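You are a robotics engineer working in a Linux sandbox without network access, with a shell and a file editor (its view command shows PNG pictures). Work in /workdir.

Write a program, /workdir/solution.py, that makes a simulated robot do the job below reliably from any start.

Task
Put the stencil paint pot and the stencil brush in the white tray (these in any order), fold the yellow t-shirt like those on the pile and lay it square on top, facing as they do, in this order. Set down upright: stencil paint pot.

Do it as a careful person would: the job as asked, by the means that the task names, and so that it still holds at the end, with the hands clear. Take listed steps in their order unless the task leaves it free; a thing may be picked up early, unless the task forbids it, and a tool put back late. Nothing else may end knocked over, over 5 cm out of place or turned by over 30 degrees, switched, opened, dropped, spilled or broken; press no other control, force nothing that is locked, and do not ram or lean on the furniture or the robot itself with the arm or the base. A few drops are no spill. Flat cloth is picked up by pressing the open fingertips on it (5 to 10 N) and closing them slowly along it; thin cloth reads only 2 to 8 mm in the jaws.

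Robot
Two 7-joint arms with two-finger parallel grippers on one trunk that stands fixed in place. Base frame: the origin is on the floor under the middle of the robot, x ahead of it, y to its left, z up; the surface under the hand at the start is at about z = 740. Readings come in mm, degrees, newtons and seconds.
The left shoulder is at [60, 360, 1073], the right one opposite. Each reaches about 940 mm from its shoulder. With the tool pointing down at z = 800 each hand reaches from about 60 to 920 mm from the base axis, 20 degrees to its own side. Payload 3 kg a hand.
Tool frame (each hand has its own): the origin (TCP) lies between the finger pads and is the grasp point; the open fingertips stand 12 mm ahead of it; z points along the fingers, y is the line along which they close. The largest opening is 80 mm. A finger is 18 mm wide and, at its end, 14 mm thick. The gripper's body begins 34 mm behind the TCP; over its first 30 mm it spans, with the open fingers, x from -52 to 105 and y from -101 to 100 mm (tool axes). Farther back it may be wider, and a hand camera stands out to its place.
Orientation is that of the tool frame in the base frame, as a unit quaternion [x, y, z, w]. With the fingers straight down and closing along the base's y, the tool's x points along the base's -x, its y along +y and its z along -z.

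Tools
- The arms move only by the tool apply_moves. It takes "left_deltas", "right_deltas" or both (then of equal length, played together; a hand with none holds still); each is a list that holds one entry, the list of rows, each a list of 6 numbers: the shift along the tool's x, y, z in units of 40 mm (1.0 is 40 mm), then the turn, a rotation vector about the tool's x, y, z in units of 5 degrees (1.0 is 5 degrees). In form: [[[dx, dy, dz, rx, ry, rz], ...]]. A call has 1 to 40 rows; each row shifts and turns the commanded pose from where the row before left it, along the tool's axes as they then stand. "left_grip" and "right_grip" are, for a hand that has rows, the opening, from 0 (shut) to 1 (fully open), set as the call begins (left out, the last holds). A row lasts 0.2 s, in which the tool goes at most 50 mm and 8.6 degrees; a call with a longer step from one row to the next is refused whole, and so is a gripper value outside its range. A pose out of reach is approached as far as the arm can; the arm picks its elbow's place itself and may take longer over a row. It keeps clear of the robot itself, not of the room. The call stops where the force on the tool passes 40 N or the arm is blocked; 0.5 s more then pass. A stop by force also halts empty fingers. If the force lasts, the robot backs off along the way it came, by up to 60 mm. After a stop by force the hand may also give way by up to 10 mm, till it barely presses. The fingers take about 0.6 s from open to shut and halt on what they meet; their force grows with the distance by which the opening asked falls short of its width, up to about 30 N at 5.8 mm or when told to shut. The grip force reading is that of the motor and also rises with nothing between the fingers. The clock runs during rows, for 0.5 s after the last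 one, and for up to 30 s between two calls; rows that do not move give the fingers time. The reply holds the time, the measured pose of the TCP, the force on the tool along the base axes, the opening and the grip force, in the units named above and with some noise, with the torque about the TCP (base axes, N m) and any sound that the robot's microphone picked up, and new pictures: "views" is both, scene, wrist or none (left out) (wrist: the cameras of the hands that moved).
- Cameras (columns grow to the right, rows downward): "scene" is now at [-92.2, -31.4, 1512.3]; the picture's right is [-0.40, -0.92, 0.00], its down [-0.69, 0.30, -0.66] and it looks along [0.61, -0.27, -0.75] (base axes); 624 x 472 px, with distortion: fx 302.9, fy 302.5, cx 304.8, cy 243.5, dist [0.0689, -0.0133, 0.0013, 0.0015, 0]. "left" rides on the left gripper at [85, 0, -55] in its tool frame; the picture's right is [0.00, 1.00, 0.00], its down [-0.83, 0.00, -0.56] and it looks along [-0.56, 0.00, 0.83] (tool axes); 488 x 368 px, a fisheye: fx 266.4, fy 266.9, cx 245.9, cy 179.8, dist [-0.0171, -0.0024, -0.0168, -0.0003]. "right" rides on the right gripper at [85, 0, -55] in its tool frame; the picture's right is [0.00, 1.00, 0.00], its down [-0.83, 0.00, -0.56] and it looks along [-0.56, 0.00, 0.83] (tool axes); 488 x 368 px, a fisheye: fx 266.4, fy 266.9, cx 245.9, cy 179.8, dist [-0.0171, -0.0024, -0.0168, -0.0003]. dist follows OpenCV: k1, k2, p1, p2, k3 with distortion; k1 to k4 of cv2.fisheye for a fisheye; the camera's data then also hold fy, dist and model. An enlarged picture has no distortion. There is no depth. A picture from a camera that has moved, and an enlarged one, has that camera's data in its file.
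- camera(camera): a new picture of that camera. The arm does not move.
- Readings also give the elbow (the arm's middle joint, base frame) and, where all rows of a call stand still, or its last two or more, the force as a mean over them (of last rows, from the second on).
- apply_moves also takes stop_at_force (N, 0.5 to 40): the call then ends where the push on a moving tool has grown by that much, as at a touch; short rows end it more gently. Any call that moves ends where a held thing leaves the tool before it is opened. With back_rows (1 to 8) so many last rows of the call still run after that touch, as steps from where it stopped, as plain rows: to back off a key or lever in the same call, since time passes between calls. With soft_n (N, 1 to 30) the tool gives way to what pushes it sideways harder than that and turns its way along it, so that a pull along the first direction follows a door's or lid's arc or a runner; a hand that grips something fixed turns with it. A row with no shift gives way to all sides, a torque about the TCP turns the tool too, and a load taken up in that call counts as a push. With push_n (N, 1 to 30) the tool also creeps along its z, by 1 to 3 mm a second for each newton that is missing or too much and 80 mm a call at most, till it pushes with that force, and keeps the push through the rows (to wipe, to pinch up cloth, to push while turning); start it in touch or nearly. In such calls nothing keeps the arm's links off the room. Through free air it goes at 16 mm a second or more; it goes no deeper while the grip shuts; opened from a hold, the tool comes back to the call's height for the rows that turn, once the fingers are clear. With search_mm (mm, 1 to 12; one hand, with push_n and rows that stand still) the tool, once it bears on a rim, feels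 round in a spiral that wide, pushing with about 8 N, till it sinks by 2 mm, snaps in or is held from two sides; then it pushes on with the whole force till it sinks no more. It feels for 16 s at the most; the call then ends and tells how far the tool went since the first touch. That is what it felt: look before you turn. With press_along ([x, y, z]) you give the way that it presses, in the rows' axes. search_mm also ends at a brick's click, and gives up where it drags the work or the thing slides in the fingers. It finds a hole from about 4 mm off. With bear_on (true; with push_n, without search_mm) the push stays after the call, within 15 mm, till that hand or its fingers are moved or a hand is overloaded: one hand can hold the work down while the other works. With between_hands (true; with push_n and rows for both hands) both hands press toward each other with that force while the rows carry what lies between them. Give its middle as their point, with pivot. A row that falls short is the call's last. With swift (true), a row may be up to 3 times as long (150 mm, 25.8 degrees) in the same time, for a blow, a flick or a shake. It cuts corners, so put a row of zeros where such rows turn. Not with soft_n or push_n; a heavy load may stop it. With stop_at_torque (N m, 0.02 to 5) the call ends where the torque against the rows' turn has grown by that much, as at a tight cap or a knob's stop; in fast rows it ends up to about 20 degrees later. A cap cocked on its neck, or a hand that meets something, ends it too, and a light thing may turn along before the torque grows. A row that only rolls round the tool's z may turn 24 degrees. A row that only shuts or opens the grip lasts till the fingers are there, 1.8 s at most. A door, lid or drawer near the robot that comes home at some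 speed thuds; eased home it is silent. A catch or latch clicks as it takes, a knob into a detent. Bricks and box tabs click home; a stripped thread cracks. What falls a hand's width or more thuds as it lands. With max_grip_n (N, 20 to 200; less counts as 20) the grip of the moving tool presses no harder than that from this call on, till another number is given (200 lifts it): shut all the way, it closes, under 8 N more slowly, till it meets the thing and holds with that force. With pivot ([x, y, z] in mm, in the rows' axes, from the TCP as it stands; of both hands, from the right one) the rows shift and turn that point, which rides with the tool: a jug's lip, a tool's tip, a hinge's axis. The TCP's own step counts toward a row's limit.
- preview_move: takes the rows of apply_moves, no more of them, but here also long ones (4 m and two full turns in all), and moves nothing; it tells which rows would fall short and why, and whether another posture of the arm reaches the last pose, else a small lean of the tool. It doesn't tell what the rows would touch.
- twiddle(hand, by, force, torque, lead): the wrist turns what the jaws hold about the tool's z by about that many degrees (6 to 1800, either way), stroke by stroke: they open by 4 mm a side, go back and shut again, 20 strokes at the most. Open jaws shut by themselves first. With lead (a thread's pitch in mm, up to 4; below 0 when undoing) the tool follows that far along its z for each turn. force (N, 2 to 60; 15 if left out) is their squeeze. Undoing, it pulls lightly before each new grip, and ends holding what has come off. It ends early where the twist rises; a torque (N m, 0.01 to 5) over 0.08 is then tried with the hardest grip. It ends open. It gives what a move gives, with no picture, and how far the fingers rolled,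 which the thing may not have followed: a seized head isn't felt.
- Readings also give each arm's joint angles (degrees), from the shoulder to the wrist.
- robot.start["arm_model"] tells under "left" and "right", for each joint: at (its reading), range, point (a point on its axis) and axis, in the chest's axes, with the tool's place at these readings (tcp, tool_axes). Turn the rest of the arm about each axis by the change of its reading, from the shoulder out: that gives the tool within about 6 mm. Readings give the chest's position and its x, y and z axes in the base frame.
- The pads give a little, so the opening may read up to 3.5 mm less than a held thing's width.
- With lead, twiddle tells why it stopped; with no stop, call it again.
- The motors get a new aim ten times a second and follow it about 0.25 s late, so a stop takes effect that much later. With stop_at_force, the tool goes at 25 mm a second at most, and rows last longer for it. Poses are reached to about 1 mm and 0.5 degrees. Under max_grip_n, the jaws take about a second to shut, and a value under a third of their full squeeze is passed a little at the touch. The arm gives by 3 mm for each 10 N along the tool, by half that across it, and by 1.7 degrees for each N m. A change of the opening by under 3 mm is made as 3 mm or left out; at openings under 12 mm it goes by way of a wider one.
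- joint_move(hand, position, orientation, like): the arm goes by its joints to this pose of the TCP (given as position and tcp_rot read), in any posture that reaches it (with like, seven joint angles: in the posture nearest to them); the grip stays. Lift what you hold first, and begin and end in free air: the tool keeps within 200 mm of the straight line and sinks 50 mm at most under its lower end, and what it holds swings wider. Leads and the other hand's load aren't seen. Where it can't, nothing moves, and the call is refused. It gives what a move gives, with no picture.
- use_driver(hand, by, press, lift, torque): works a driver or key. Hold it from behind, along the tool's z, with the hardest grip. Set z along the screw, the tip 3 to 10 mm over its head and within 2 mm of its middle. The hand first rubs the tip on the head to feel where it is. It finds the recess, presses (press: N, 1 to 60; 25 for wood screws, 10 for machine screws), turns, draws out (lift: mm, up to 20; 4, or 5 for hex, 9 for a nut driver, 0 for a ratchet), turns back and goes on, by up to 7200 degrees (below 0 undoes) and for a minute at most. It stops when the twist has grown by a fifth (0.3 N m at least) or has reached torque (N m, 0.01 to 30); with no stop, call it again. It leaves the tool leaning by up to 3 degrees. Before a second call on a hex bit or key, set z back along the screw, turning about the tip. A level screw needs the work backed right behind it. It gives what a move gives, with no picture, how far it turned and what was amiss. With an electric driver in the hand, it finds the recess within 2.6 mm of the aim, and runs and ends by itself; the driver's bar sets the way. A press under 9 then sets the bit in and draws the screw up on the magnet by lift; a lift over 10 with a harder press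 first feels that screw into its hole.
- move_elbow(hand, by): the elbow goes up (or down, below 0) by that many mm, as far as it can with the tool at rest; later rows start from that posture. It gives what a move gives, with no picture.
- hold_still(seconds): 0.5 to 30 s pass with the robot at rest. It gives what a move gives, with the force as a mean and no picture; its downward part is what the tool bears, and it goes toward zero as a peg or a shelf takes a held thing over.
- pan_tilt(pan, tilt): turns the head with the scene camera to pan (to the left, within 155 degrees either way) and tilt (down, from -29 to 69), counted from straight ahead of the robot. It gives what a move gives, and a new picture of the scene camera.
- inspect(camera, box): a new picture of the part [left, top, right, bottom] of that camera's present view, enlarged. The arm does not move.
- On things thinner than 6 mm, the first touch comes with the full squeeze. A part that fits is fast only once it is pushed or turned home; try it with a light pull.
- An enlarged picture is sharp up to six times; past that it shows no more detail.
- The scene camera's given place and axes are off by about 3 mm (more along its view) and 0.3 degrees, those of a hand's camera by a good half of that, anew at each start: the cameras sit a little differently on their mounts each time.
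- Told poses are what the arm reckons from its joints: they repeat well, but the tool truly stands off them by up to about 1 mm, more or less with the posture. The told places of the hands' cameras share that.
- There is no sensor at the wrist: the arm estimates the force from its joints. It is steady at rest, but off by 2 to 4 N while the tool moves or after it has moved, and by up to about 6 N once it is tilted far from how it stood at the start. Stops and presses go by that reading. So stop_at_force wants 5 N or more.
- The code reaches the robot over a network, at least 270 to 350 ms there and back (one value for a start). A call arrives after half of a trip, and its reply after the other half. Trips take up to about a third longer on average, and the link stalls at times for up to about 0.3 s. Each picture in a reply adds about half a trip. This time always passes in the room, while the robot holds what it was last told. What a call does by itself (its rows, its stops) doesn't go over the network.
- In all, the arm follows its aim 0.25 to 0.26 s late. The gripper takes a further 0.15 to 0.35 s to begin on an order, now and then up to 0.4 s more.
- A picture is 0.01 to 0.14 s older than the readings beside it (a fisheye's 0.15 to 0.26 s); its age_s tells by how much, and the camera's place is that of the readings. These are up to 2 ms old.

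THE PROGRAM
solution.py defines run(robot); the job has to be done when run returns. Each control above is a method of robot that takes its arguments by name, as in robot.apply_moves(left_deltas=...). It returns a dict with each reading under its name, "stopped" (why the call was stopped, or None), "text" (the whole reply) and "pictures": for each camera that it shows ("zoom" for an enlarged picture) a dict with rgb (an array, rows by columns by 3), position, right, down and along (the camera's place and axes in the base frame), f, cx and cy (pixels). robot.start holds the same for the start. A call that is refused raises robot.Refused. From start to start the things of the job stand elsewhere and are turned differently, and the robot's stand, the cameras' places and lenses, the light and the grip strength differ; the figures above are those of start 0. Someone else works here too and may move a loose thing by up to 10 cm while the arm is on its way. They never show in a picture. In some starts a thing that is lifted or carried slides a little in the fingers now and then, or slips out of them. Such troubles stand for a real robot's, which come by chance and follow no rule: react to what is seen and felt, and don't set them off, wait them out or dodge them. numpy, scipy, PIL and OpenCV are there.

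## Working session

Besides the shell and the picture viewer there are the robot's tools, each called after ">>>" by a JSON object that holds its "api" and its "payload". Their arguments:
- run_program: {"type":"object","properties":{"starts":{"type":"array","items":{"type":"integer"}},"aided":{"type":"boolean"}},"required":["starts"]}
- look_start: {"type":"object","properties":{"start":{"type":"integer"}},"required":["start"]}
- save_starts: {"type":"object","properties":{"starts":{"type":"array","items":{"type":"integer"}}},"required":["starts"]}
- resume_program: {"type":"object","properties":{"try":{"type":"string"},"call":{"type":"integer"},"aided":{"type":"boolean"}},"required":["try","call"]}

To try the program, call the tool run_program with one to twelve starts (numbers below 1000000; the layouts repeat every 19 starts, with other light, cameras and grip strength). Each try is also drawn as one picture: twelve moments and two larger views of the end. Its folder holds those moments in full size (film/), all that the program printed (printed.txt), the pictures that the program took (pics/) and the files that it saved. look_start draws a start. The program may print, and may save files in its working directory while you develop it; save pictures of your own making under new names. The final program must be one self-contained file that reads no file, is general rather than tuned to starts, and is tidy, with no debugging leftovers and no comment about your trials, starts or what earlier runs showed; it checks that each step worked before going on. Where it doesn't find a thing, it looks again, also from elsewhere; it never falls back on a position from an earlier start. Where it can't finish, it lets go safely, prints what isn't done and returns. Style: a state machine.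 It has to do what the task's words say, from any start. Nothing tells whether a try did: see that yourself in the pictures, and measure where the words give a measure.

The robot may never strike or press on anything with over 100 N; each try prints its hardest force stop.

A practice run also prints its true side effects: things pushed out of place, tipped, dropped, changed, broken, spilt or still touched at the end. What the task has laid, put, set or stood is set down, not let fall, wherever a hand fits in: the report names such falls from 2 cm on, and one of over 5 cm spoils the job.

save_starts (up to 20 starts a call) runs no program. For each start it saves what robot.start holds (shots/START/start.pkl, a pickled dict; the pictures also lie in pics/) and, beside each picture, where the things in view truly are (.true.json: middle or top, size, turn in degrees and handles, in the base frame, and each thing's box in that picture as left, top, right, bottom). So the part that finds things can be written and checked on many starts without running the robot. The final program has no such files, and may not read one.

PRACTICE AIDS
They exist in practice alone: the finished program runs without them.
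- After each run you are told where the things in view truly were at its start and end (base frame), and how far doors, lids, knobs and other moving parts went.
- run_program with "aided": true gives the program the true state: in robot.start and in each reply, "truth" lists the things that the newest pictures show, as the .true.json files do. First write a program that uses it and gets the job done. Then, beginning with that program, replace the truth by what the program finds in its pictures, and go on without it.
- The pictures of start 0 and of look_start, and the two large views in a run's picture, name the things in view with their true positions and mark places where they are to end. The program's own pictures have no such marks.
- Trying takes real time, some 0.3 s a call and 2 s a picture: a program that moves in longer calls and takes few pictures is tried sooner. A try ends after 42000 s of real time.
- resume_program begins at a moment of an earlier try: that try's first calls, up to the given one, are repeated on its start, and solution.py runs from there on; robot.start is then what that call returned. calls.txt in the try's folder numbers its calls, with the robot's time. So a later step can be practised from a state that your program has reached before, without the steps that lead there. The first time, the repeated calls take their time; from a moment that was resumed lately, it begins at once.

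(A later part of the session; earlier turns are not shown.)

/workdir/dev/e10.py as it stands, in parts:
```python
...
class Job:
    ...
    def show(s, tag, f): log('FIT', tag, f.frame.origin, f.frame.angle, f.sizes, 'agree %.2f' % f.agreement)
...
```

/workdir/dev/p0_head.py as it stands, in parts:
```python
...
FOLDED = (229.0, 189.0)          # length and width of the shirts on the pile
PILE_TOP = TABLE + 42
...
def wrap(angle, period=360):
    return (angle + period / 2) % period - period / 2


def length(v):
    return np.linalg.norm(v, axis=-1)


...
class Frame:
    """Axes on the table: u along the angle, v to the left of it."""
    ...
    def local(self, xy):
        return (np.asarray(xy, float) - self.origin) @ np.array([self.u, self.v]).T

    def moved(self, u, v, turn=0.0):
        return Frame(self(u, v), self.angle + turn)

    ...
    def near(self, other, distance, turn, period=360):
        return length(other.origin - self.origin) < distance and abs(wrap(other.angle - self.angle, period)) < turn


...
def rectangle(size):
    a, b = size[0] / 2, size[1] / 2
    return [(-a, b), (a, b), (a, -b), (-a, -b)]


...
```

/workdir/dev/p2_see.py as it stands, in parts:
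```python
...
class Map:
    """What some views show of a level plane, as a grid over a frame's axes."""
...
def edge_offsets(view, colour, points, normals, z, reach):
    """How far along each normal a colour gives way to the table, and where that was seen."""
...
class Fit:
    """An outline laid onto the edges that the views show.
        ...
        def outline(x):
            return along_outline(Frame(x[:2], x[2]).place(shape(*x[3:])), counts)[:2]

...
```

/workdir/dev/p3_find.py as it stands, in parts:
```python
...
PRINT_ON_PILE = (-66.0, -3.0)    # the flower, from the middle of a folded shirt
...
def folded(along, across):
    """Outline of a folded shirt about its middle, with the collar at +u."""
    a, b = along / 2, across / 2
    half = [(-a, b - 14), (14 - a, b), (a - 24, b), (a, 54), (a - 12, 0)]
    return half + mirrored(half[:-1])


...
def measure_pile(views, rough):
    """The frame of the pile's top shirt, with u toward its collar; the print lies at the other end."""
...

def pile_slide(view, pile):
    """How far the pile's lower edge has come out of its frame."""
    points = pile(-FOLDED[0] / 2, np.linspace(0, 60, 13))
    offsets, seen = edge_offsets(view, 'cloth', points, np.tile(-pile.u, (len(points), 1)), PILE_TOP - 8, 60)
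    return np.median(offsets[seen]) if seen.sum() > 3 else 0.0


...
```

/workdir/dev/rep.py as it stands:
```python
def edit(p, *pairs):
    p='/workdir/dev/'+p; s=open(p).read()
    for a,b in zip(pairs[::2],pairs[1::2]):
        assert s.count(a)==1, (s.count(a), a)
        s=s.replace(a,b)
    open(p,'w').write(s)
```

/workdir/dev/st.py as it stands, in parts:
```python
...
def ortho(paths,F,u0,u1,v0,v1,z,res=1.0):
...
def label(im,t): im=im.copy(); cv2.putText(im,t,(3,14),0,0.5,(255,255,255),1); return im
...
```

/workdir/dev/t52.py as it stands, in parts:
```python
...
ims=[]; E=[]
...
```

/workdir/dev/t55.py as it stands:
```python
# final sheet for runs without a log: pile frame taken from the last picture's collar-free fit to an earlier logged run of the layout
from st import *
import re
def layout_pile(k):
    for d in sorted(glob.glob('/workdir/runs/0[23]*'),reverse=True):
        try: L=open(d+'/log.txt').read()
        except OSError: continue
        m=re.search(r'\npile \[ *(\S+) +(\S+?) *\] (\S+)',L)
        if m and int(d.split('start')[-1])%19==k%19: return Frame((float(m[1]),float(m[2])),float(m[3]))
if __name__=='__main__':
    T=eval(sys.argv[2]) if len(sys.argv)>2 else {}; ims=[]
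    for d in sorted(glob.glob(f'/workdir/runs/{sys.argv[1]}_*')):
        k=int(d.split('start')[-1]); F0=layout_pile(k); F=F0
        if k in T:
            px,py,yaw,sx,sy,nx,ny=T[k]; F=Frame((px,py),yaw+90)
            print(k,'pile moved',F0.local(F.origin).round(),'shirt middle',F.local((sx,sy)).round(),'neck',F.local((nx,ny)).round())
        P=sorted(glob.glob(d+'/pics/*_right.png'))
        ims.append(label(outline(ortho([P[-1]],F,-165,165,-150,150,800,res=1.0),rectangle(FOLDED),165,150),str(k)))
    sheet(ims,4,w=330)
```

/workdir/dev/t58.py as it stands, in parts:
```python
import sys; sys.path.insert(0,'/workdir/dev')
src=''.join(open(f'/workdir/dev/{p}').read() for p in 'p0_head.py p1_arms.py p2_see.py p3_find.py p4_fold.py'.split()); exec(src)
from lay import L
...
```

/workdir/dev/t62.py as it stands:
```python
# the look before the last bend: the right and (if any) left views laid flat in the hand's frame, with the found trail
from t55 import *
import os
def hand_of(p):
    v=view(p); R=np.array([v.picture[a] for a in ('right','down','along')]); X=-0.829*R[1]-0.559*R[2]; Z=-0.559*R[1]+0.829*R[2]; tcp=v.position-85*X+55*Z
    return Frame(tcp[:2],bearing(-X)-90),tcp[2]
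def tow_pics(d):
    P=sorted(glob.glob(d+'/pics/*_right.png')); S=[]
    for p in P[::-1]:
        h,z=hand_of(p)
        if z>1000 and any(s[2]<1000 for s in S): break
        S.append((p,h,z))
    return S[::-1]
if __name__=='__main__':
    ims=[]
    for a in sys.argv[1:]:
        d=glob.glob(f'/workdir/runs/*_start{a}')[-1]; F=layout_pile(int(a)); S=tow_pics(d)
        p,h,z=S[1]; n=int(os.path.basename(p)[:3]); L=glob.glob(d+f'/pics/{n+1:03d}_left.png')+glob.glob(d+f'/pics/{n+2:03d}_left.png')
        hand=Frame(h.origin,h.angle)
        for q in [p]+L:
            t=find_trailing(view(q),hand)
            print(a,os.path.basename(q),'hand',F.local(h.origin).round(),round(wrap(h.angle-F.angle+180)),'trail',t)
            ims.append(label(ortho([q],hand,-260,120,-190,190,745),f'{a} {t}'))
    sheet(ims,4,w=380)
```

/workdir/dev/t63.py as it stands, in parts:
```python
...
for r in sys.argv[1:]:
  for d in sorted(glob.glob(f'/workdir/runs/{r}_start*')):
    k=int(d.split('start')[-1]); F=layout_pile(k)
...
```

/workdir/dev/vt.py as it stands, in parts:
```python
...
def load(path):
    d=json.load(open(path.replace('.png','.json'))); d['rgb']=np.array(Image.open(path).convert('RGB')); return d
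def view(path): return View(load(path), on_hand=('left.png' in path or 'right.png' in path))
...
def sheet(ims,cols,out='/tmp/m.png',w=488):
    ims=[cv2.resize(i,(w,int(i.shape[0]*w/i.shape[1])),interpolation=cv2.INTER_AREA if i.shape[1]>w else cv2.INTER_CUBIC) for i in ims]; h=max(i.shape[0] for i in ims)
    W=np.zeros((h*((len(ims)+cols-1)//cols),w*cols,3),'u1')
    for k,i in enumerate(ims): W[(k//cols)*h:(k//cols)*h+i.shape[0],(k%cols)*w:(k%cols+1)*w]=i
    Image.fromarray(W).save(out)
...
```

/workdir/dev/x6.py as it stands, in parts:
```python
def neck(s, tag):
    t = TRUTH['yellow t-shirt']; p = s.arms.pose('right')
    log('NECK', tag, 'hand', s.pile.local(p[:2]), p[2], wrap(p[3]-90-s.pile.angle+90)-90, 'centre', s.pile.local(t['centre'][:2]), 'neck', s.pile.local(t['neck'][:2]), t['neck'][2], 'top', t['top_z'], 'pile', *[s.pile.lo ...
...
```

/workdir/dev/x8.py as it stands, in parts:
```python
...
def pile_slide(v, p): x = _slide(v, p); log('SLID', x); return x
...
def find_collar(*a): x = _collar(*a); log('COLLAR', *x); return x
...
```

View /tmp/m.png

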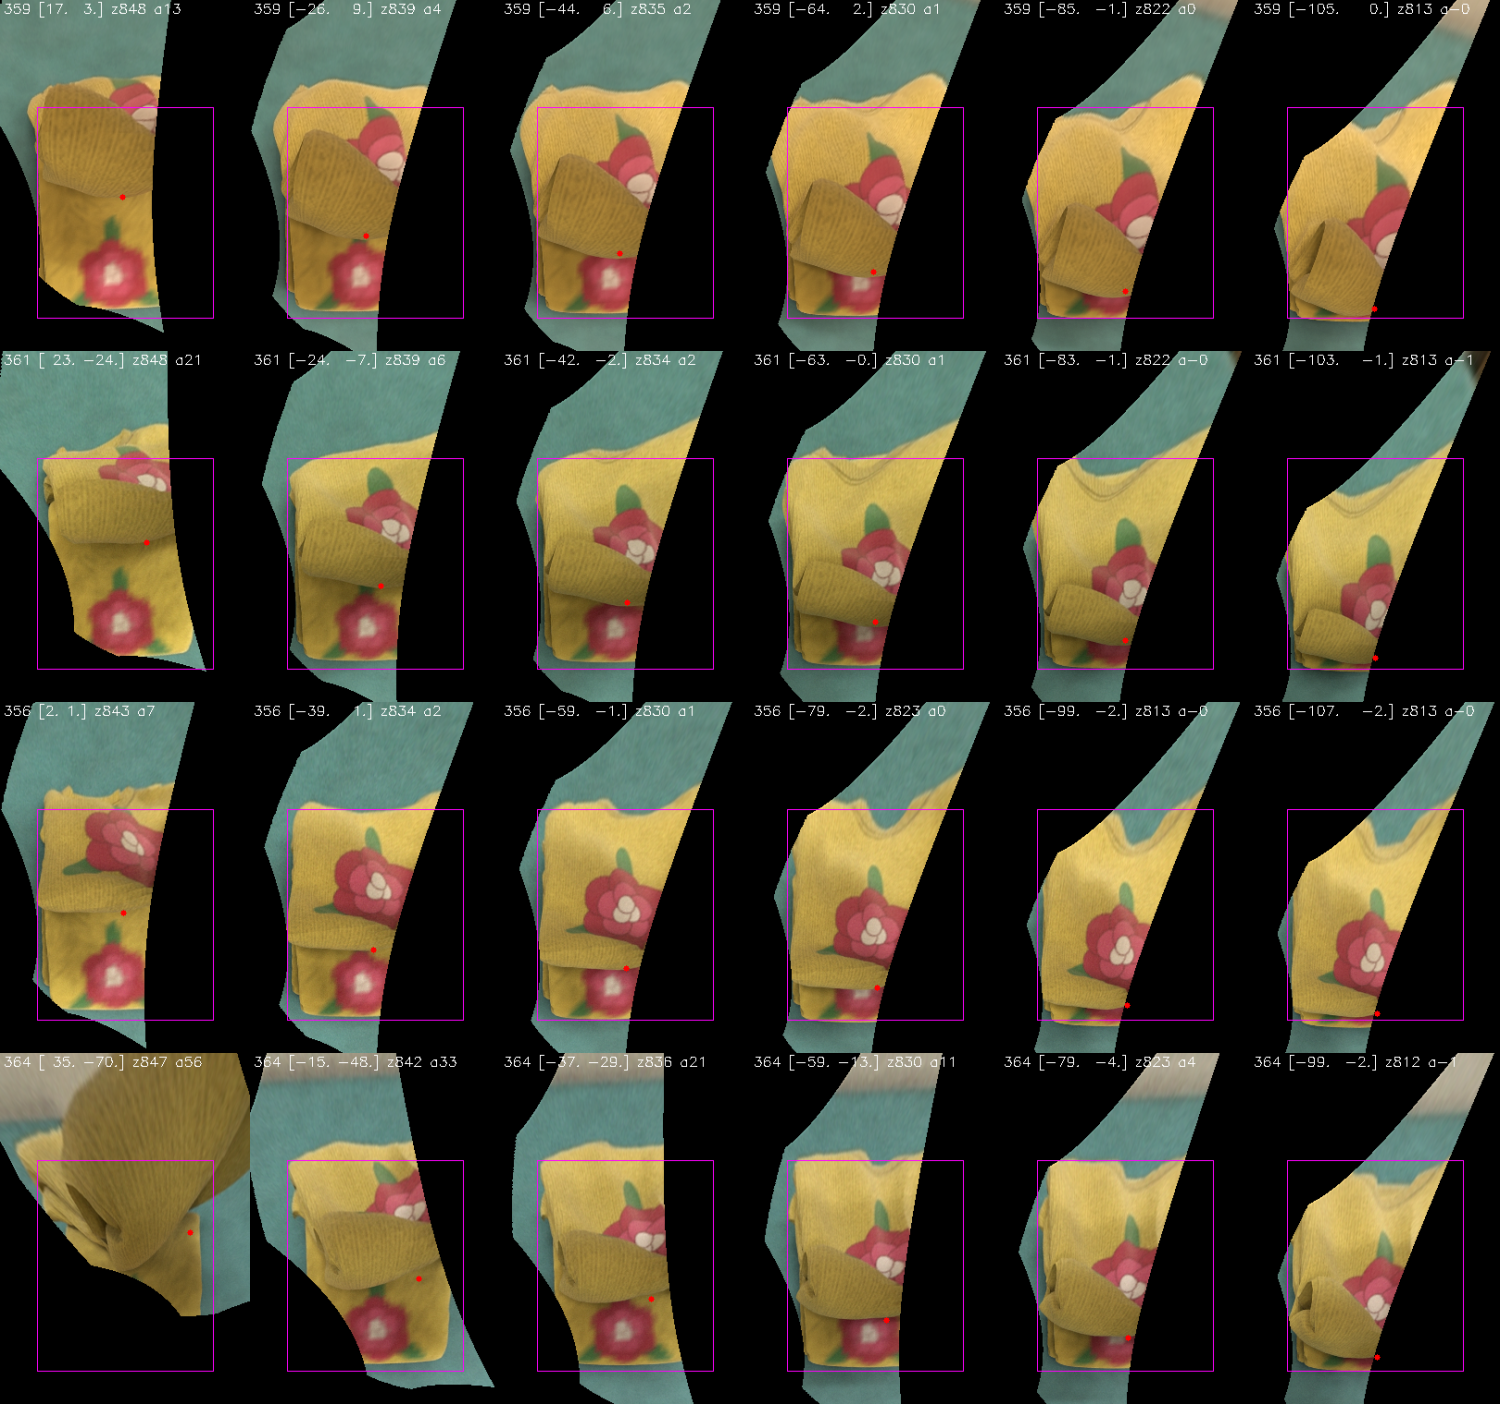

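```bash
cd /workdir/dev; cat > t66.py <<'E'
# left overhang seen during the last steps against the final lie
from t62 import *
def side(v,F,us,z,sign=1):
    o,s=edge_offsets(v,'cloth',F(np.array(us,float),sign*94.5),np.tile(sign*F.v,(len(us),1)),z,40)
    return np.median(o[s]) if s.sum()>1 else np.nan
R=[]
for r in sys.argv[1:]:
  for d in sorted(glob.glob(f'/workdir/runs/{r}_start*')):
    k=int(d.split('start')[-1]); F=layout_pile(k)
    if r=='034' and k%2==0: continue
    S=tow_pics(d); i=next(i for i,s in enumerate(S) if length(F.local(s[1].origin)-(90,-25))<45 and s[2]<1000)
    T=[s for s in S[i+1:] if s[2]<1000]; V=[view(s[0]) for s in T]
    v=view(S[-1][0]); neck,c=find_collar(v,F,PILE_TOP+10)
    e=[side(w,F,range(70,111,5),788) for w in V[:5]]; base=np.nanmedian([side(w,F,range(-100,-59,5),775) for w in V[:3]])
    fin=[side(v,F,range(40,81,5),792),-side(v,F,range(40,81,5),792,-1),side(v,F,range(-95,-54,5),792),-side(v,F,range(-95,-54,5),792,-1)]
    print(k,'L%-2d'%(k%19),'hand u',round(F.local(T[0][1].origin)[0]),'base %3.0f'%base,'edge',' '.join('%4.0f'%x for x in e),' final far l/r %3.0f %3.0f near l/r %3.0f %3.0f'%tuple(fin),'neck %3.0f'%neck[1],flush=True)
    R.append([k,base,*e,*fin,neck[1]])
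R=np.array(R); np.save('/tmp/R66.npy',R)
for j in range(2,7):
    ok=np.isfinite(R[:,j])&np.isfinite(R[:,1])&(R[:,0]!=365); x=(R[:,j]-R[:,1])[ok]
    print(j-2,ok.sum(),'corr far-left %.2f neck %.2f'%(np.corrcoef(x,R[ok,7])[0,1],np.corrcoef(x,R[ok,11])[0,1]),np.polyfit(x,R[ok,11],1).round(2))
E
python3 t66.py 032 034 036 037 2>&1 | grep -v Warn
```

```text
320 L16 hand u 21 base  -8 edge   -6   -8   -6   -3   -6  final far l/r -18  20 near l/r   2  -0 neck  -2
321 L17 hand u 17 base   2 edge    8    6    6    5    9  final far l/r   4  -6 near l/r   1  -1 neck   6
322 L18 hand u 18 base  -5 edge   -4   -1    0   -1   -1  final far l/r   0   2 near l/r   1   1 neck  20
  e=[side(w,F,range(70,111,5),788) for w in V[:5]]; base=np.nanmedian([side(w,F,range(-100,-59,5),775) for w in V[:3]])
323 L0  hand u 22 base nan edge   -6   -6   -5   -4   -2  final far l/r   9   7 near l/r   1   5 neck  20
324 L1  hand u 19 base  -7 edge   -1    3    3    5  nan  final far l/r  11   2 near l/r   5   4 neck  18
325 L2  hand u 21 base  -9 edge   -9   -4    0    1    2  final far l/r   8   2 near l/r   4   3 neck   2
326 L3  hand u 28 base nan edge  nan   -3   -3   -4   -5  final far l/r  -8  -7 near l/r  -5 -10 neck   0
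327 L4  hand u 22 base   1 edge   -3    7    7    8    6  final far l/r   2   6 near l/r  -1   5 neck   8
328 L5  hand u 23 base -10 edge  -16  -14  -11  -11  -12  final far l/r   0  -2 near l/r  -1  -4 neck   4
329 L6  hand u 36 base nan edge   -8   -7   -6   -5   -4  final far l/r   0  -8 near l/r   4  -2 neck   0
330 L7  hand u 20 base   0 edge    1    5    7    8    6  final far l/r  11   8 near l/r  -1   3 neck  20
331 L8  hand u 22 base  -6 edge   -5   -1    1    4    4  final far l/r   5   1 near l/r   1   6 neck  10
333 L10 hand u 21 base  -0 edge    1   -1   -1   -4   -8  final far l/r  -6 -18 near l/r  -4  -6 neck  -1
335 L12 hand u 20 base  -6 edge    6    9   11   10    8  final far l/r  12   8 near l/r   7   5 neck  23
337 L14 hand u 20 base -12 edge  -15  -14  -15  -14  -14  final far l/r  -6  -9 near l/r  -3  -1 neck  -7
339 L16 hand u 20 base nan edge   -1   -1    3    3    3  final far l/r  10  -3 near l/r   0  -2 neck  12
341 L18 hand u 21 base  -4 edge   -8   -5   -1    0    1  final far l/r   3   1 near l/r  -2  -0 neck  -1
343 L1  hand u 21 base  -8 edge  -11   -7   -5   -4   -4  final far l/r  -1  -1 near l/r  -3   1 neck   6
344 L2  hand u 28 base  -8 edge   -4   -4   -4   -6   -5  final far l/r  -2  -7 near l/r   7   5 neck  -4
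345 L3  hand u 36 base nan edge    4    1   -1   -3   -5  final far l/r  -4   3 near l/r  -4   3 neck   0
346 L4  hand u 27 base   0 edge   -2    9   11   12    8  final far l/r   8   8 near l/r  -1   1 neck  16
347 L5  hand u 25 base  -6 edge   -4   -1   -3   -4   -5  final far l/r  -5  -9 near l/r   1  -1 neck  -4
348 L6  hand u 39 base nan edge    3    3    3    2    2  final far l/r   2  -4 near l/r  -3  -0 neck   8
349 L7  hand u 23 base  -4 edge   -9   -8   -8   -5   -5  final far l/r   0   3 near l/r   0   5 neck  10
350 L8  hand u 27 base  -8 edge   -8   -4   -1   -2   -3  final far l/r   0   1 near l/r   5   6 neck   6
351 L9  hand u 22 base   0 edge    1    2    5    5    8  final far l/r  11   3 near l/r  -3  -2 neck  10
352 L10 hand u 21 base   1 edge    3    3    4    3    2  final far l/r  -2  -3 near l/r  -2  -0 neck  -2
353 L11 hand u 22 base  -5 edge   -4   -1   -2    0    2  final far l/r   3  -8 near l/r  -2  -8 neck   8
354 L12 hand u 28 base  -9 edge    5    2    1   -1   -3  final far l/r  -3  -3 near l/r  -5   1 neck   8
355 L13 hand u 23 base -10 edge  -11  -10  -10  -11  -12  final far l/r  -7  -9 near l/r  -7  -8 neck  -1
356 L14 hand u 23 base  -4 edge   -8   -5   -5   -5   -7  final far l/r  -7  -6 near l/r  -3  -5 neck  -2
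357 L15 hand u 19 base  -0 edge   -5    0    3    5    4  final far l/r   3  -6 near l/r  -3  -0 neck   8
358 L16 hand u 26 base  -8 edge  -10  -10   -7   -7   -7  final far l/r  -7  -8 near l/r  -3   4 neck   0
359 L17 hand u 17 base   2 edge    4    9   13   18  nan  final far l/r  10  11 near l/r  -2  -2 neck  29
360 L18 hand u 22 base  -8 edge   -8   -4   -1    1    2  final far l/r   7   4 near l/r   4   6 neck  20
361 L0  hand u 23 base -11 edge   -6   -5   -3    0    4  final far l/r   3   2 near l/r  -5   2 neck  23
362 L1  hand u 18 base  -8 edge   -8   -4   -1    0  nan  final far l/r   6  -0 near l/r   3   1 neck  16
363 L2  hand u 19 base  -9 edge   -9   -6   -3   -2   -1  final far l/r   2  -6 near l/r  -4  -6 neck  16
364 L3  hand u 35 base nan edge    6   -2   -3   -3   -6  final far l/r  -6 -12 near l/r  -2  -2 neck  -6
365 L4  hand u 21 base   4 edge   10   14   19   11   12  final far l/r  -9 -12 near l/r  -7  -6 neck -36
366 L5  hand u 24 base -11 edge   -9  -10  -12   -9   -9  final far l/r  -2  -3 near l/r  -9   2 neck  -1
367 L6  hand u 34 base nan edge    3   -1   -3   -4   -4  final far l/r  -2  -9 near l/r  -3   2 neck   2
0 33 corr far-left 0.18 neck 0.27 [0.58 7.49]
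1 33 corr far-left 0.56 neck 0.58 [1.3  3.79]
2 33 corr far-left 0.68 neck 0.69 [1.47 1.26]
3 33 corr far-left 0.71 neck 0.77 [1.5  0.09]
4 30 corr far-left 0.69 neck 0.69 [1.19 1.59]
```

```bash
cd /workdir/dev; cat > t67.py <<'E'
# pose of the top slab from its lower end, on recorded tow pictures
from t62 import *
def own_pile(d,k):
    F=layout_pile(k); P=sorted(glob.glob(d+'/pics/*_right.png')); first=tow_pics(d)[0][0]
    for p in P[:P.index(first)][::-1]:
        h,z=hand_of(p)
        if abs(z-1050)<4 and length(h.origin-F.origin)<90:
            G=measure_pile([view(p)],F)
            if G and G.near(F,12,6): return G
    return F
def follow_pile(view, top):
    top = top.moved(-pile_slide(view, top), 0)
    lower_end = [(max(u, -999) if u < 0 else -55, v) for u, v in folded(*FOLDED) if abs(v) > 60]
    return Fit([view], 'cloth', PILE_TOP - 8, top, lambda: lower_end, reaches=(25, 12)).frame
def side(v,F,us,z,sign=1):
    o,s=edge_offsets(v,'cloth',F(np.array(us,float),sign*94.5),np.tile(sign*F.v,(len(us),1)),z,40)
    return np.median(o[s]) if s.sum()>1 else np.nan
if __name__=='__main__':
 import pickle
 D={}
 for r in sys.argv[1:]:
  for d in sorted(glob.glob(f'/workdir/runs/{r}_start*')):
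    k=int(d.split('start')[-1])
    if r=='034' and k%2==0: continue
    F=own_pile(d,k); S=tow_pics(d); i=next(i for i,s in enumerate(S) if length(F.local(s[1].origin)-(90,-25))<45 and s[2]<1000)
    T=[s for s in S[i+1:] if s[2]<1000]; top=F; out=[]
    D[k]=(F.origin,F.angle,[s[0] for s in T],S[-1][0])
    for p,h,z in T[1:]:
        v=view(p); G=follow_pile(v,top); q=F.local(G.origin)
        out.append('%3.0f,%3.0f,%3.0f'%(q[0],q[1],wrap(G.angle-F.angle)))
        if top.local(G.origin)[0]<-7: top=G
    print(k,' |'.join(out),flush=True)
 pickle.dump(D,open('/tmp/D67.pkl','wb'))
E
python3 t67.py 032 034 036 037 2>&1 | grep -v Warn
```

```text
320  -5, -8,  5 | -5,-16,  3 | -7,-13,  1 | -7, -9,  2 |-19,-19,  3 |-40,-19,  7 |-42,-19,  7 |-43,-19,  7 |-43,-19,  6
321   3, -2, -1 |  2, -2, -2 |  2, -4, -2 |  0, -7, -3 |  0,-10, -3 | -1,-11, -4
322  -4, -4,  3 | -4, -5, -0 | -5, -7, -1 | -8, -7, -1 | -8, -4,  0 | -8, -4,  0 | -8, -6, -0
323   1,  0,  2 | -8, -0, -1 |-13,-10, -1 |-14, -9, -2 |-14, -9, -2 |-14,-11, -2 |-15,-10, -3
324   6,-10,  1 |  4,-10, -1 |  4,-10, -1 |  3,-10, -2 |  2,-11, -2 |  2, -8, -2
325   0, -9,  1 | -1,-10, -2 | -1,-10, -2 | -2,-12, -3 | -3,-15, -4 | -3,-13, -4
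326  -0, -2, -5 | -1,  8,  2 | -0,  0,  2 | -1,  0, -2 | -2,-11, -3 | -1, -9, -4
327  -4, -6, -0 | -4,  0,  0 | -4, -1, -0 | -5, -5, -1 | -5, -9, -0 | -7,-13, -2
328 -10,  0, -2 |-11,-12, -2 |-11,-11, -1 |-12,-11, -2 |-26,-12, -1 |-26,-10,  1 |-26,-10,  1 |-26,-11,  1
329   1,  5,  3 |  1,  5,  2 |  2,  0, -0 |  0,-14, -1 | -2,-13, -3 | -2,-12, -3
330   7, -5, -2 |  6, -6, -3 |  5, -7, -3 |  5,-10, -3 |  4,-13, -3 |  4, -7, -4
331   8, -8, -0 |  7, -8, -1 |  6, -9, -2 |  4, -9, -2 |  3,-11, -2 |  2, -9, -2
333   3, -3, -2 |  2, -4, -2 |  1, -5, -3 | -0, -9, -3 | -1,-11, -3 | -2, -9, -3
335   5, -8, -2 |  4, -8, -3 |  3,-10, -3 |  3,-11, -4 |  2,-12, -3 |  1,-11, -4
337   4, -0,  0 |  4,-12, -1 |  3,-10, -2 |  1,-11, -3 |  0,-11, -3 | -1, -9, -4
339  -8,  0, -0 | -9,  0,  0 | -9,-13, -1 | -9,-13, -2 |-10,-17, -3 |-10,-11, -3 |-11,-12, -4
341   1, -5, -0 | -7, -5,  0 | -7, -5,  0 | -8, -5, -0 | -8, -7, -1 | -9, -8, -1 | -9, -5, -0
343   1, -7,  1 |  0, -8, -1 | -1, -8, -2 | -1, -9, -2 | -2,-10, -2 | -3,-10, -2
344  -3, -8,  1 | -4,-11, -2 | -5,-12, -2 | -5,-12, -2 | -7,-14, -3 | -8,-16, -4
345  -0, -3, -5 |  3,  6,  2 |  4,  0,  1 |  3, -0, -2 |  2,-12, -3 |  1,-12, -4
346   2, -1, -1 |  3, -1, -0 |  2, -2, -1 | -0, -7, -1 | -2,-11, -2 | -2, -9, -1
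347   3, -5,  0 |  3, -7, -1 |  2, -8, -2 |  1,-10, -3 |  1,-11, -3 | -0,-12, -4
348   1,  1, -0 | -1,  5,  2 | -1,  0, -1 | -2,-13, -2 | -3,-15, -3 | -3,-13, -4
349   1,  0,  0 |  1,-11, -2 | -0, -9, -2 | -1,-11, -3 | -1,-14, -3 | -2,-10, -4
350  -1, -7,  1 | -2, -9, -1 | -3, -9, -1 | -4,-11, -2 | -5,-10, -1 | -8,-15, -3
351   1, -2, -1 |  2, -2, -2 |  1, -5, -3 | -0, -8, -3 | -2, -9, -3 | -2, -9, -3
352   8, -3, -0 |  8, -4, -2 |  6, -5, -3 |  6, -8, -2 |  5, -8, -2 |  4, -8, -3
353  -1, -0, -0 | -1, -8, -2 | -2, -8, -2 | -1, -8, -3 | -2, -9, -3 | -1, -9, -4
354   1, -5,  1 | -0, -7, -2 | -1, -7, -2 | -2, -9, -3 | -3,-12, -4 | -4,-12, -4
355   3,  0,  0 |  3, -8, -2 |  2,-10, -3 |  1,-10, -3 |  0,-14, -3 |  0, -9, -3
356  -1, -2,  0 | -4, -3, -1 | -6, -5, -2 | -7, -9, -2 | -7,-10, -1 |-10,-12, -3 |-10, -9, -2
357   3, -3, -1 |  3, -5, -3 |  2, -7, -3 |  1, -8, -2 |  0,-10, -3 | -1,-10, -4
358   4, -7,  1 |  3, -7, -0 |  2, -8, -1 |  0, -9, -1 | -2,-10, -2 | -3,-10, -2
359   3,  3,  1 |  3,  1, -2 |  2, -2, -2 |  2, -5, -2 |  1, -7, -2 |  1, -8, -3
360   5, -9,  1 |  5, -9, -1 |  5, -9, -1 |  4,-10, -2 |  2,-11, -3 |  2,-12, -3
361   4,  0,  3 |  4,-10, -0 |  3, -9, -2 |  1, -9, -2 |  0, -9, -2 | -1, -9, -2
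362   3, -0,  2 |  3,-12, -1 |  2,-11, -2 |  2,-10, -2 |  1,-11, -2 |  0,-11, -3
363   3, -0,  1 |  3, -8, -0 |  2, -8, -2 |  2, -9, -2 |  1,-10, -2 |  0, -9, -3
364  -0, -3, -5 |  2,  8,  3 |  2,  0,  2 |  0, -0, -2 | -1,-12, -3 | -2,-12, -3
365   5, 15, 43 |-35, -5, 12 |-48, -9, 12 |-50, -9, 12 |-52,-10, 12 |-52,-11, 12 |-52,-11, 12 |-52,-11, 12 |-52,-11, 12
366   4,  0,  1 |  4,-10, -1 |  3,-11, -2 |  2, -9, -2 |  1,-10, -3 |  0,-10, -3
367   4,  7,  3 |  4,  7,  3 |  4,  0,  1 |  4, -0, -1 |  2,-11, -2 |  1,-11, -3
```

```bash
cd /workdir/dev; cat > t68.py <<'E'
from t62 import *
import pickle
D=pickle.load(open('/tmp/D67.pkl','rb')); ims=[]
for a in sys.argv[1:]:
    o,an,T,last=D[int(a)]; F=Frame(o,an)
    for p in [T[i] for i in np.linspace(0,len(T)-1,6).round().astype(int)]+[last]:
        h,z=hand_of(p)
        im=outline(ortho([p],F,-200,140,-110,135,778,res=1.0),rectangle(FOLDED),140,135); q=F.local(h.origin)
        cv2.circle(im,(int(135-q[1]),int(140-q[0])),3,(255,0,0),-1)
        ims.append(label(im,f'{a} {q.round()} z{z:.0f}'))
sheet(ims,7,w=225)
E
rm -f /tmp/m.png; python3 t68.py 365 320 328 323
```

```text
(no output)
```

View /tmp/m.png

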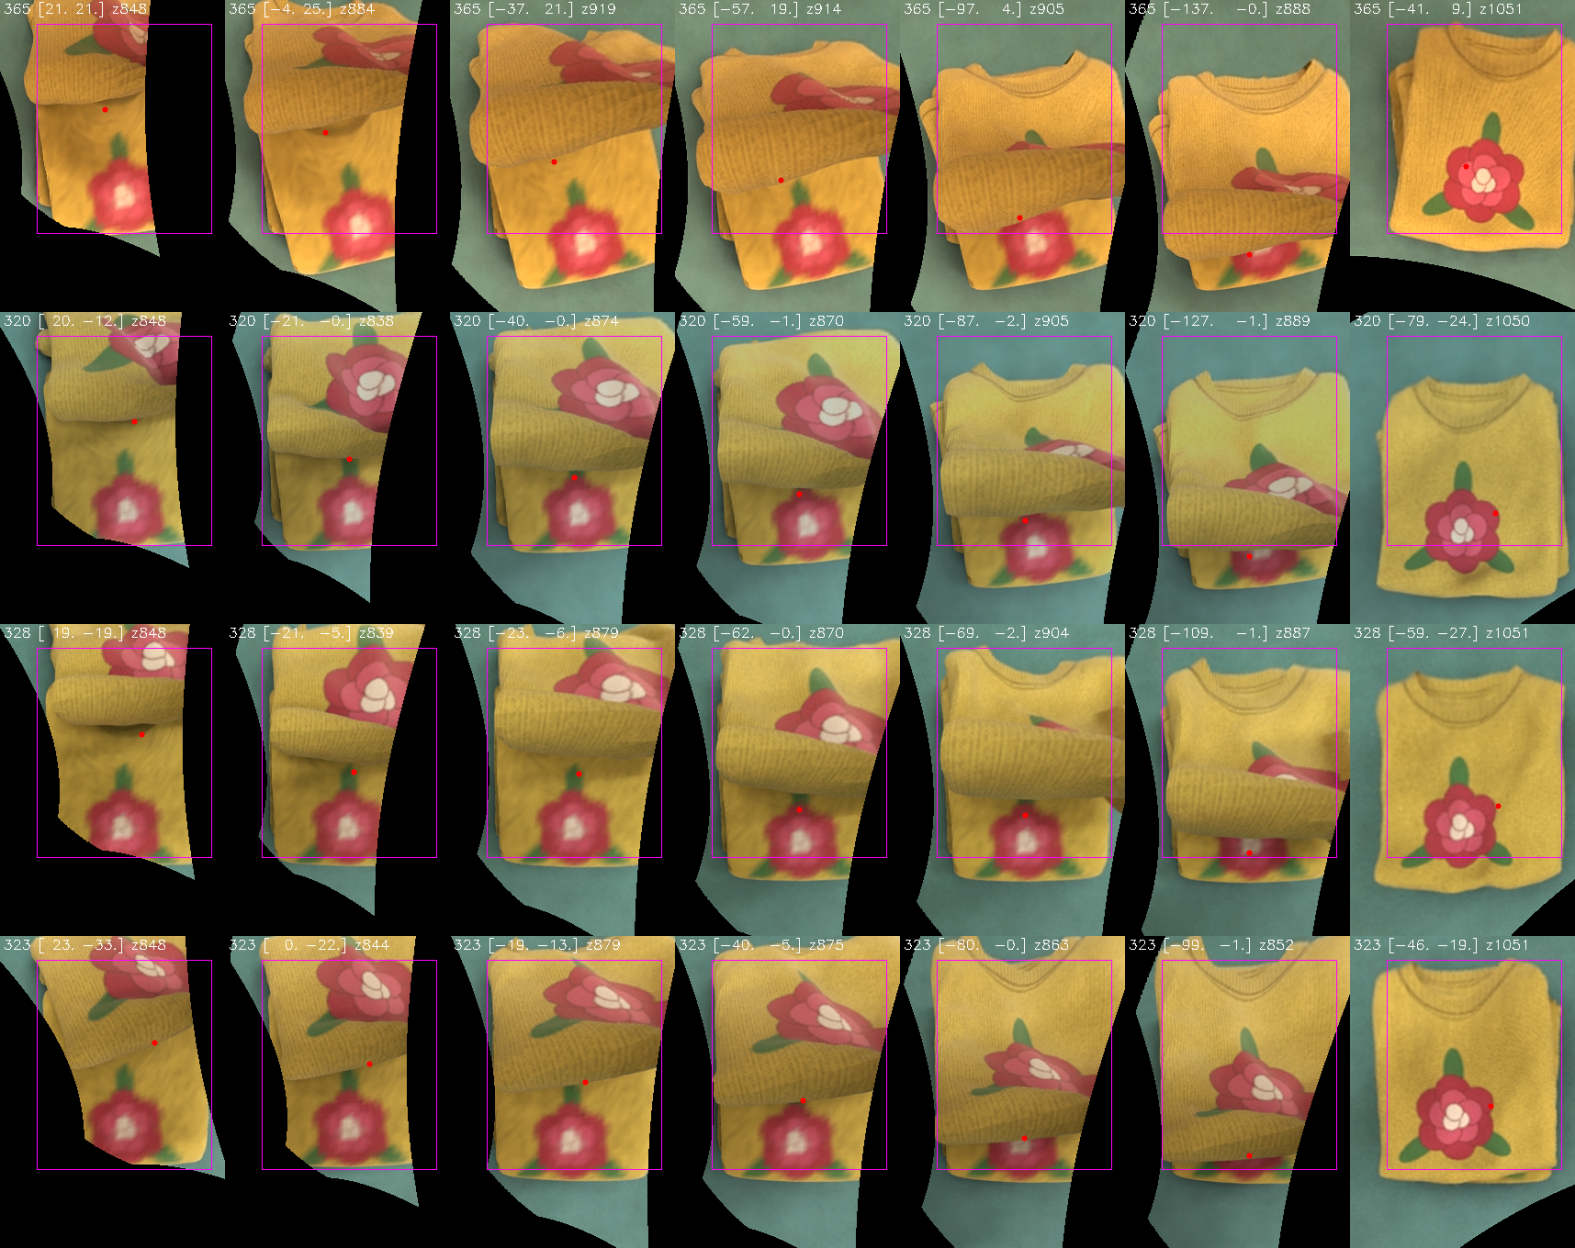

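```bash
cd /workdir/dev
cat > /tmp/ed.py <<'E'
from rep import edit
edit('p3_find.py', '''def pile_slide(view, pile):
    """How far the pile's lower edge has come out of its frame."""
    points = pile(-FOLDED[0] / 2, np.linspace(0, 60, 13))
    offsets, seen = edge_offsets(view, 'cloth', points, np.tile(-pile.u, (len(points), 1)), PILE_TOP - 8, 60)
    return np.median(offsets[seen]) if seen.sum() > 3 else 0.0
''', '''def stands_out(view, points, way, z, reach):
    """How far the cloth's edge lies beyond a row of points; 0 where it does not show."""
    offsets, seen = edge_offsets(view, 'cloth', points, np.tile(way, (len(points), 1)), z, reach)
    return np.median(offsets[seen]) if seen.sum() > 3 else 0.0


def pile_slide(view, pile):
    """How far the pile's lower edge has come out of its frame."""
    return stands_out(view, pile(-FOLDED[0] / 2, np.linspace(0, 60, 13)), -pile.u, PILE_TOP - 8, 60)


def left_overhang(view, pile):
    """How far a shirt that is being drawn on hangs over the pile's left edge, at the collar's end."""
    return stands_out(view, pile(np.linspace(70, 110, 9), FOLDED[1] / 2), pile.v, PILE_TOP + 6, 40)


def follow_pile(view, top):
    """The frame of the pile's top shirt, by its lower edge and the lower half of its print."""
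    v = np.linspace(-50, 50, 21)
    offsets, seen = edge_offsets(view, 'cloth', top(-FOLDED[0] / 2, v), np.tile(-top.u, (len(v), 1)), PILE_TOP - 8, 25)
    if seen.mean() < 0.8:
        return top
    slope, out = np.polyfit(v[seen], offsets[seen], 1)
    edge = top.moved(-FOLDED[0] / 2 - out, 0, np.degrees(np.arctan(slope)))
    plane = Map([view], edge, (10, 40), (-90, 90), PILE_TOP, cell=2.0)
    red = plane['red']
    aside = np.average(plane.v, weights=red) - PRINT_ON_PILE[1] if red.sum() > 100 else 0.0
    return edge.moved(FOLDED[0] / 2, aside)
''')
E
PYTHONPATH=. python3 /tmp/ed.py; cat > t69.py <<'E'
from t62 import *
import pickle
D=pickle.load(open('/tmp/D67.pkl','rb'))
for k,(o,an,T,last) in D.items():
    F=top=Frame(o,an); out=[]; ov=[]
    for p in T[1:]:
        v=view(p); sl=pile_slide(v,top)
        if sl>7: top=top.moved(-sl,0)
        big=F.local(top.origin)[0]<-12
        G=follow_pile(v,top); q=F.local(G.origin)
        if big: top=G
        out.append(('*' if big else ' ')+'%3.0f,%3.0f,%3.0f'%(q[0],q[1],wrap(G.angle-F.angle)) if G is not top or big else '      -     '); ov.append('%3.0f'%left_overhang(v,top))
    print(k,'neck %3.0f'%find_collar(view(last),F,PILE_TOP+10)[0][1],'over',' '.join(ov[:4]),' pose','|'.join(out),flush=True)
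E
python3 t69.py
```

```text
320 neck  -6 over  -7  -8  -4  -6  pose       -     |      -     |      -     |  -8,  2,  2|*-20, -0,  4|*-42, -3,  5|*-44, -2,  6|*-45, -2,  6|*-45, -2,  6
321 neck   5 over   6   4   4   8  pose       -     |      -     |      -     |      -     |      -     |      -     
322 neck  18 over  -1   0  -2  -0  pose       -     |      -     |      -     |      -     |  -8,  6,  2|  -8,  5,  2|  -8,  8,  2
323 neck  20 over  -5  -5  -3  -1  pose    1,  3,  0|      -     | -14,  6, -1| -14,  6, -1| -14,  6, -1| -14,  6, -1| -15,  3, -2
324 neck  16 over  -1   0   3   0  pose       -     |      -     |      -     |      -     |      -     |      -     
325 neck  16 over  -5  -2   0   0  pose    0,  1,  0|      -     |      -     |      -     |      -     |      -     
326 neck   5 over   2   2   0   0  pose       -     |      -     |  -1,  7,  0|  -0,  7,  0|      -     |      -     
327 neck   6 over   6   7   7   0  pose       -     |      -     |      -     |      -     |      -     |      -     
328 neck   4 over -14 -11 -12 -12  pose       -     |      -     | -12,  3, -1| -12,  4, -1|*-26,  2, -0|*-27,  1, -0|*-27,  1,  0|*-27,  2,  0
329 neck   0 over  -4  -3  -3  -1  pose       -     |      -     |   1,  4,  1|   0,  6,  0|      -     |      -     
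330 neck  17 over   4   6   6   0  pose       -     |      -     |      -     |      -     |      -     |      -     
331 neck  10 over  -2   1   4   4  pose       -     |      -     |      -     |      -     |      -     |      -     
333 neck  -1 over  -1  -1  -4  -8  pose       -     |      -     |      -     |      -     |      -     |      -     
335 neck  23 over   9  11  10   0  pose       -     |      -     |      -     |      -     |      -     |      -     
337 neck  -7 over -15 -15 -14 -14  pose       -     |      -     |      -     |      -     |      -     |      -     
339 neck  12 over  -1   2   2   5  pose       -     |      -     |      -     |      -     |      -     |      -     |      -     
341 neck  -1 over  -5  -1   0   1  pose       -     |      -     |      -     |      -     |      -     |      -     |      -     
343 neck   6 over  -7  -4  -4  -4  pose       -     |      -     |      -     |      -     |      -     |      -     
344 neck  -6 over  -4  -6  -7 -10  pose       -     |      -     |      -     |      -     |      -     |      -     
345 neck   2 over   2   1  -1  -3  pose       -     |      -     |   3,  4,  1|   3,  6,  2|      -     |      -     
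346 neck  12 over   6  10  10   5  pose       -     |      -     |      -     |      -     |      -     |      -     
347 neck  -6 over  -4  -4  -6  -8  pose       -     |      -     |      -     |      -     |      -     |      -     
348 neck  10 over   4   4   4   3  pose       -     |      -     |  -1,  4,  0|  -1,  6, -0|      -     |      -     
349 neck  10 over  -8  -7  -4  -4  pose       -     |      -     |      -     |      -     |      -     |      -     
350 neck   6 over  -4  -2  -2  -4  pose       -     |      -     |      -     |      -     |      -     |      -     
351 neck   8 over   1   5   4   7  pose       -     |      -     |      -     |      -     |      -     |      -     
352 neck  -6 over   0   0   0  -0  pose       -     |      -     |      -     |      -     |      -     |      -     
353 neck  10 over  -1  -2   0   2  pose       -     |      -     |      -     |      -     |      -     |      -     
354 neck  14 over   7   6   4   1  pose       -     |      -     |      -     |      -     |      -     |      -     
355 neck   4 over  -6  -7  -8  -9  pose       -     |      -     |      -     |      -     |      -     |      -     
356 neck  -1 over  -3  -3  -3  -5  pose       -     |      -     |      -     |      -     |      -     |      -     |      -     
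357 neck   6 over  -3   1   3   2  pose       -     |      -     |      -     |      -     |      -     |      -     
358 neck   2 over  -5  -4  -4  -5  pose       -     |      -     |      -     |      -     |      -     |      -     
359 neck  29 over   9  14  17   0  pose       -     |      -     |      -     |      -     |      -     |      -     
360 neck  18 over  -6  -3   0   1  pose    5,  4,  1|      -     |      -     |      -     |      -     |      -     
361 neck  28 over  -2   0   3   8  pose       -     |      -     |      -     |      -     |      -     |      -     
362 neck  14 over  -7  -4  -1   0  pose       -     |      -     |      -     |      -     |      -     |      -     
363 neck  17 over  -5  -2   0   0  pose       -     |      -     |      -     |      -     |      -     |      -     
364 neck  -2 over   2   0   1  -2  pose       -     |      -     |   2,  4,  1|   0,  5,  1|      -     |      -     
365 neck -38 over  10  14   2  -8  pose *-14, -0,  0|*-42, -0,  0|*-51,  5, 10|*-51,  5, 10|*-56,  5, 12|*-55,  6, 12|*-56,  5, 12|*-56,  5, 12|*-56,  5, 12
366 neck   2 over -12 -11  -8  -8  pose       -     |      -     |      -     |      -     |      -     |      -     
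367 neck   4 over   0  -2  -3  -3  pose       -     |      -     |   3,  6,  2|   4,  8,  2|      -     |      -     
```

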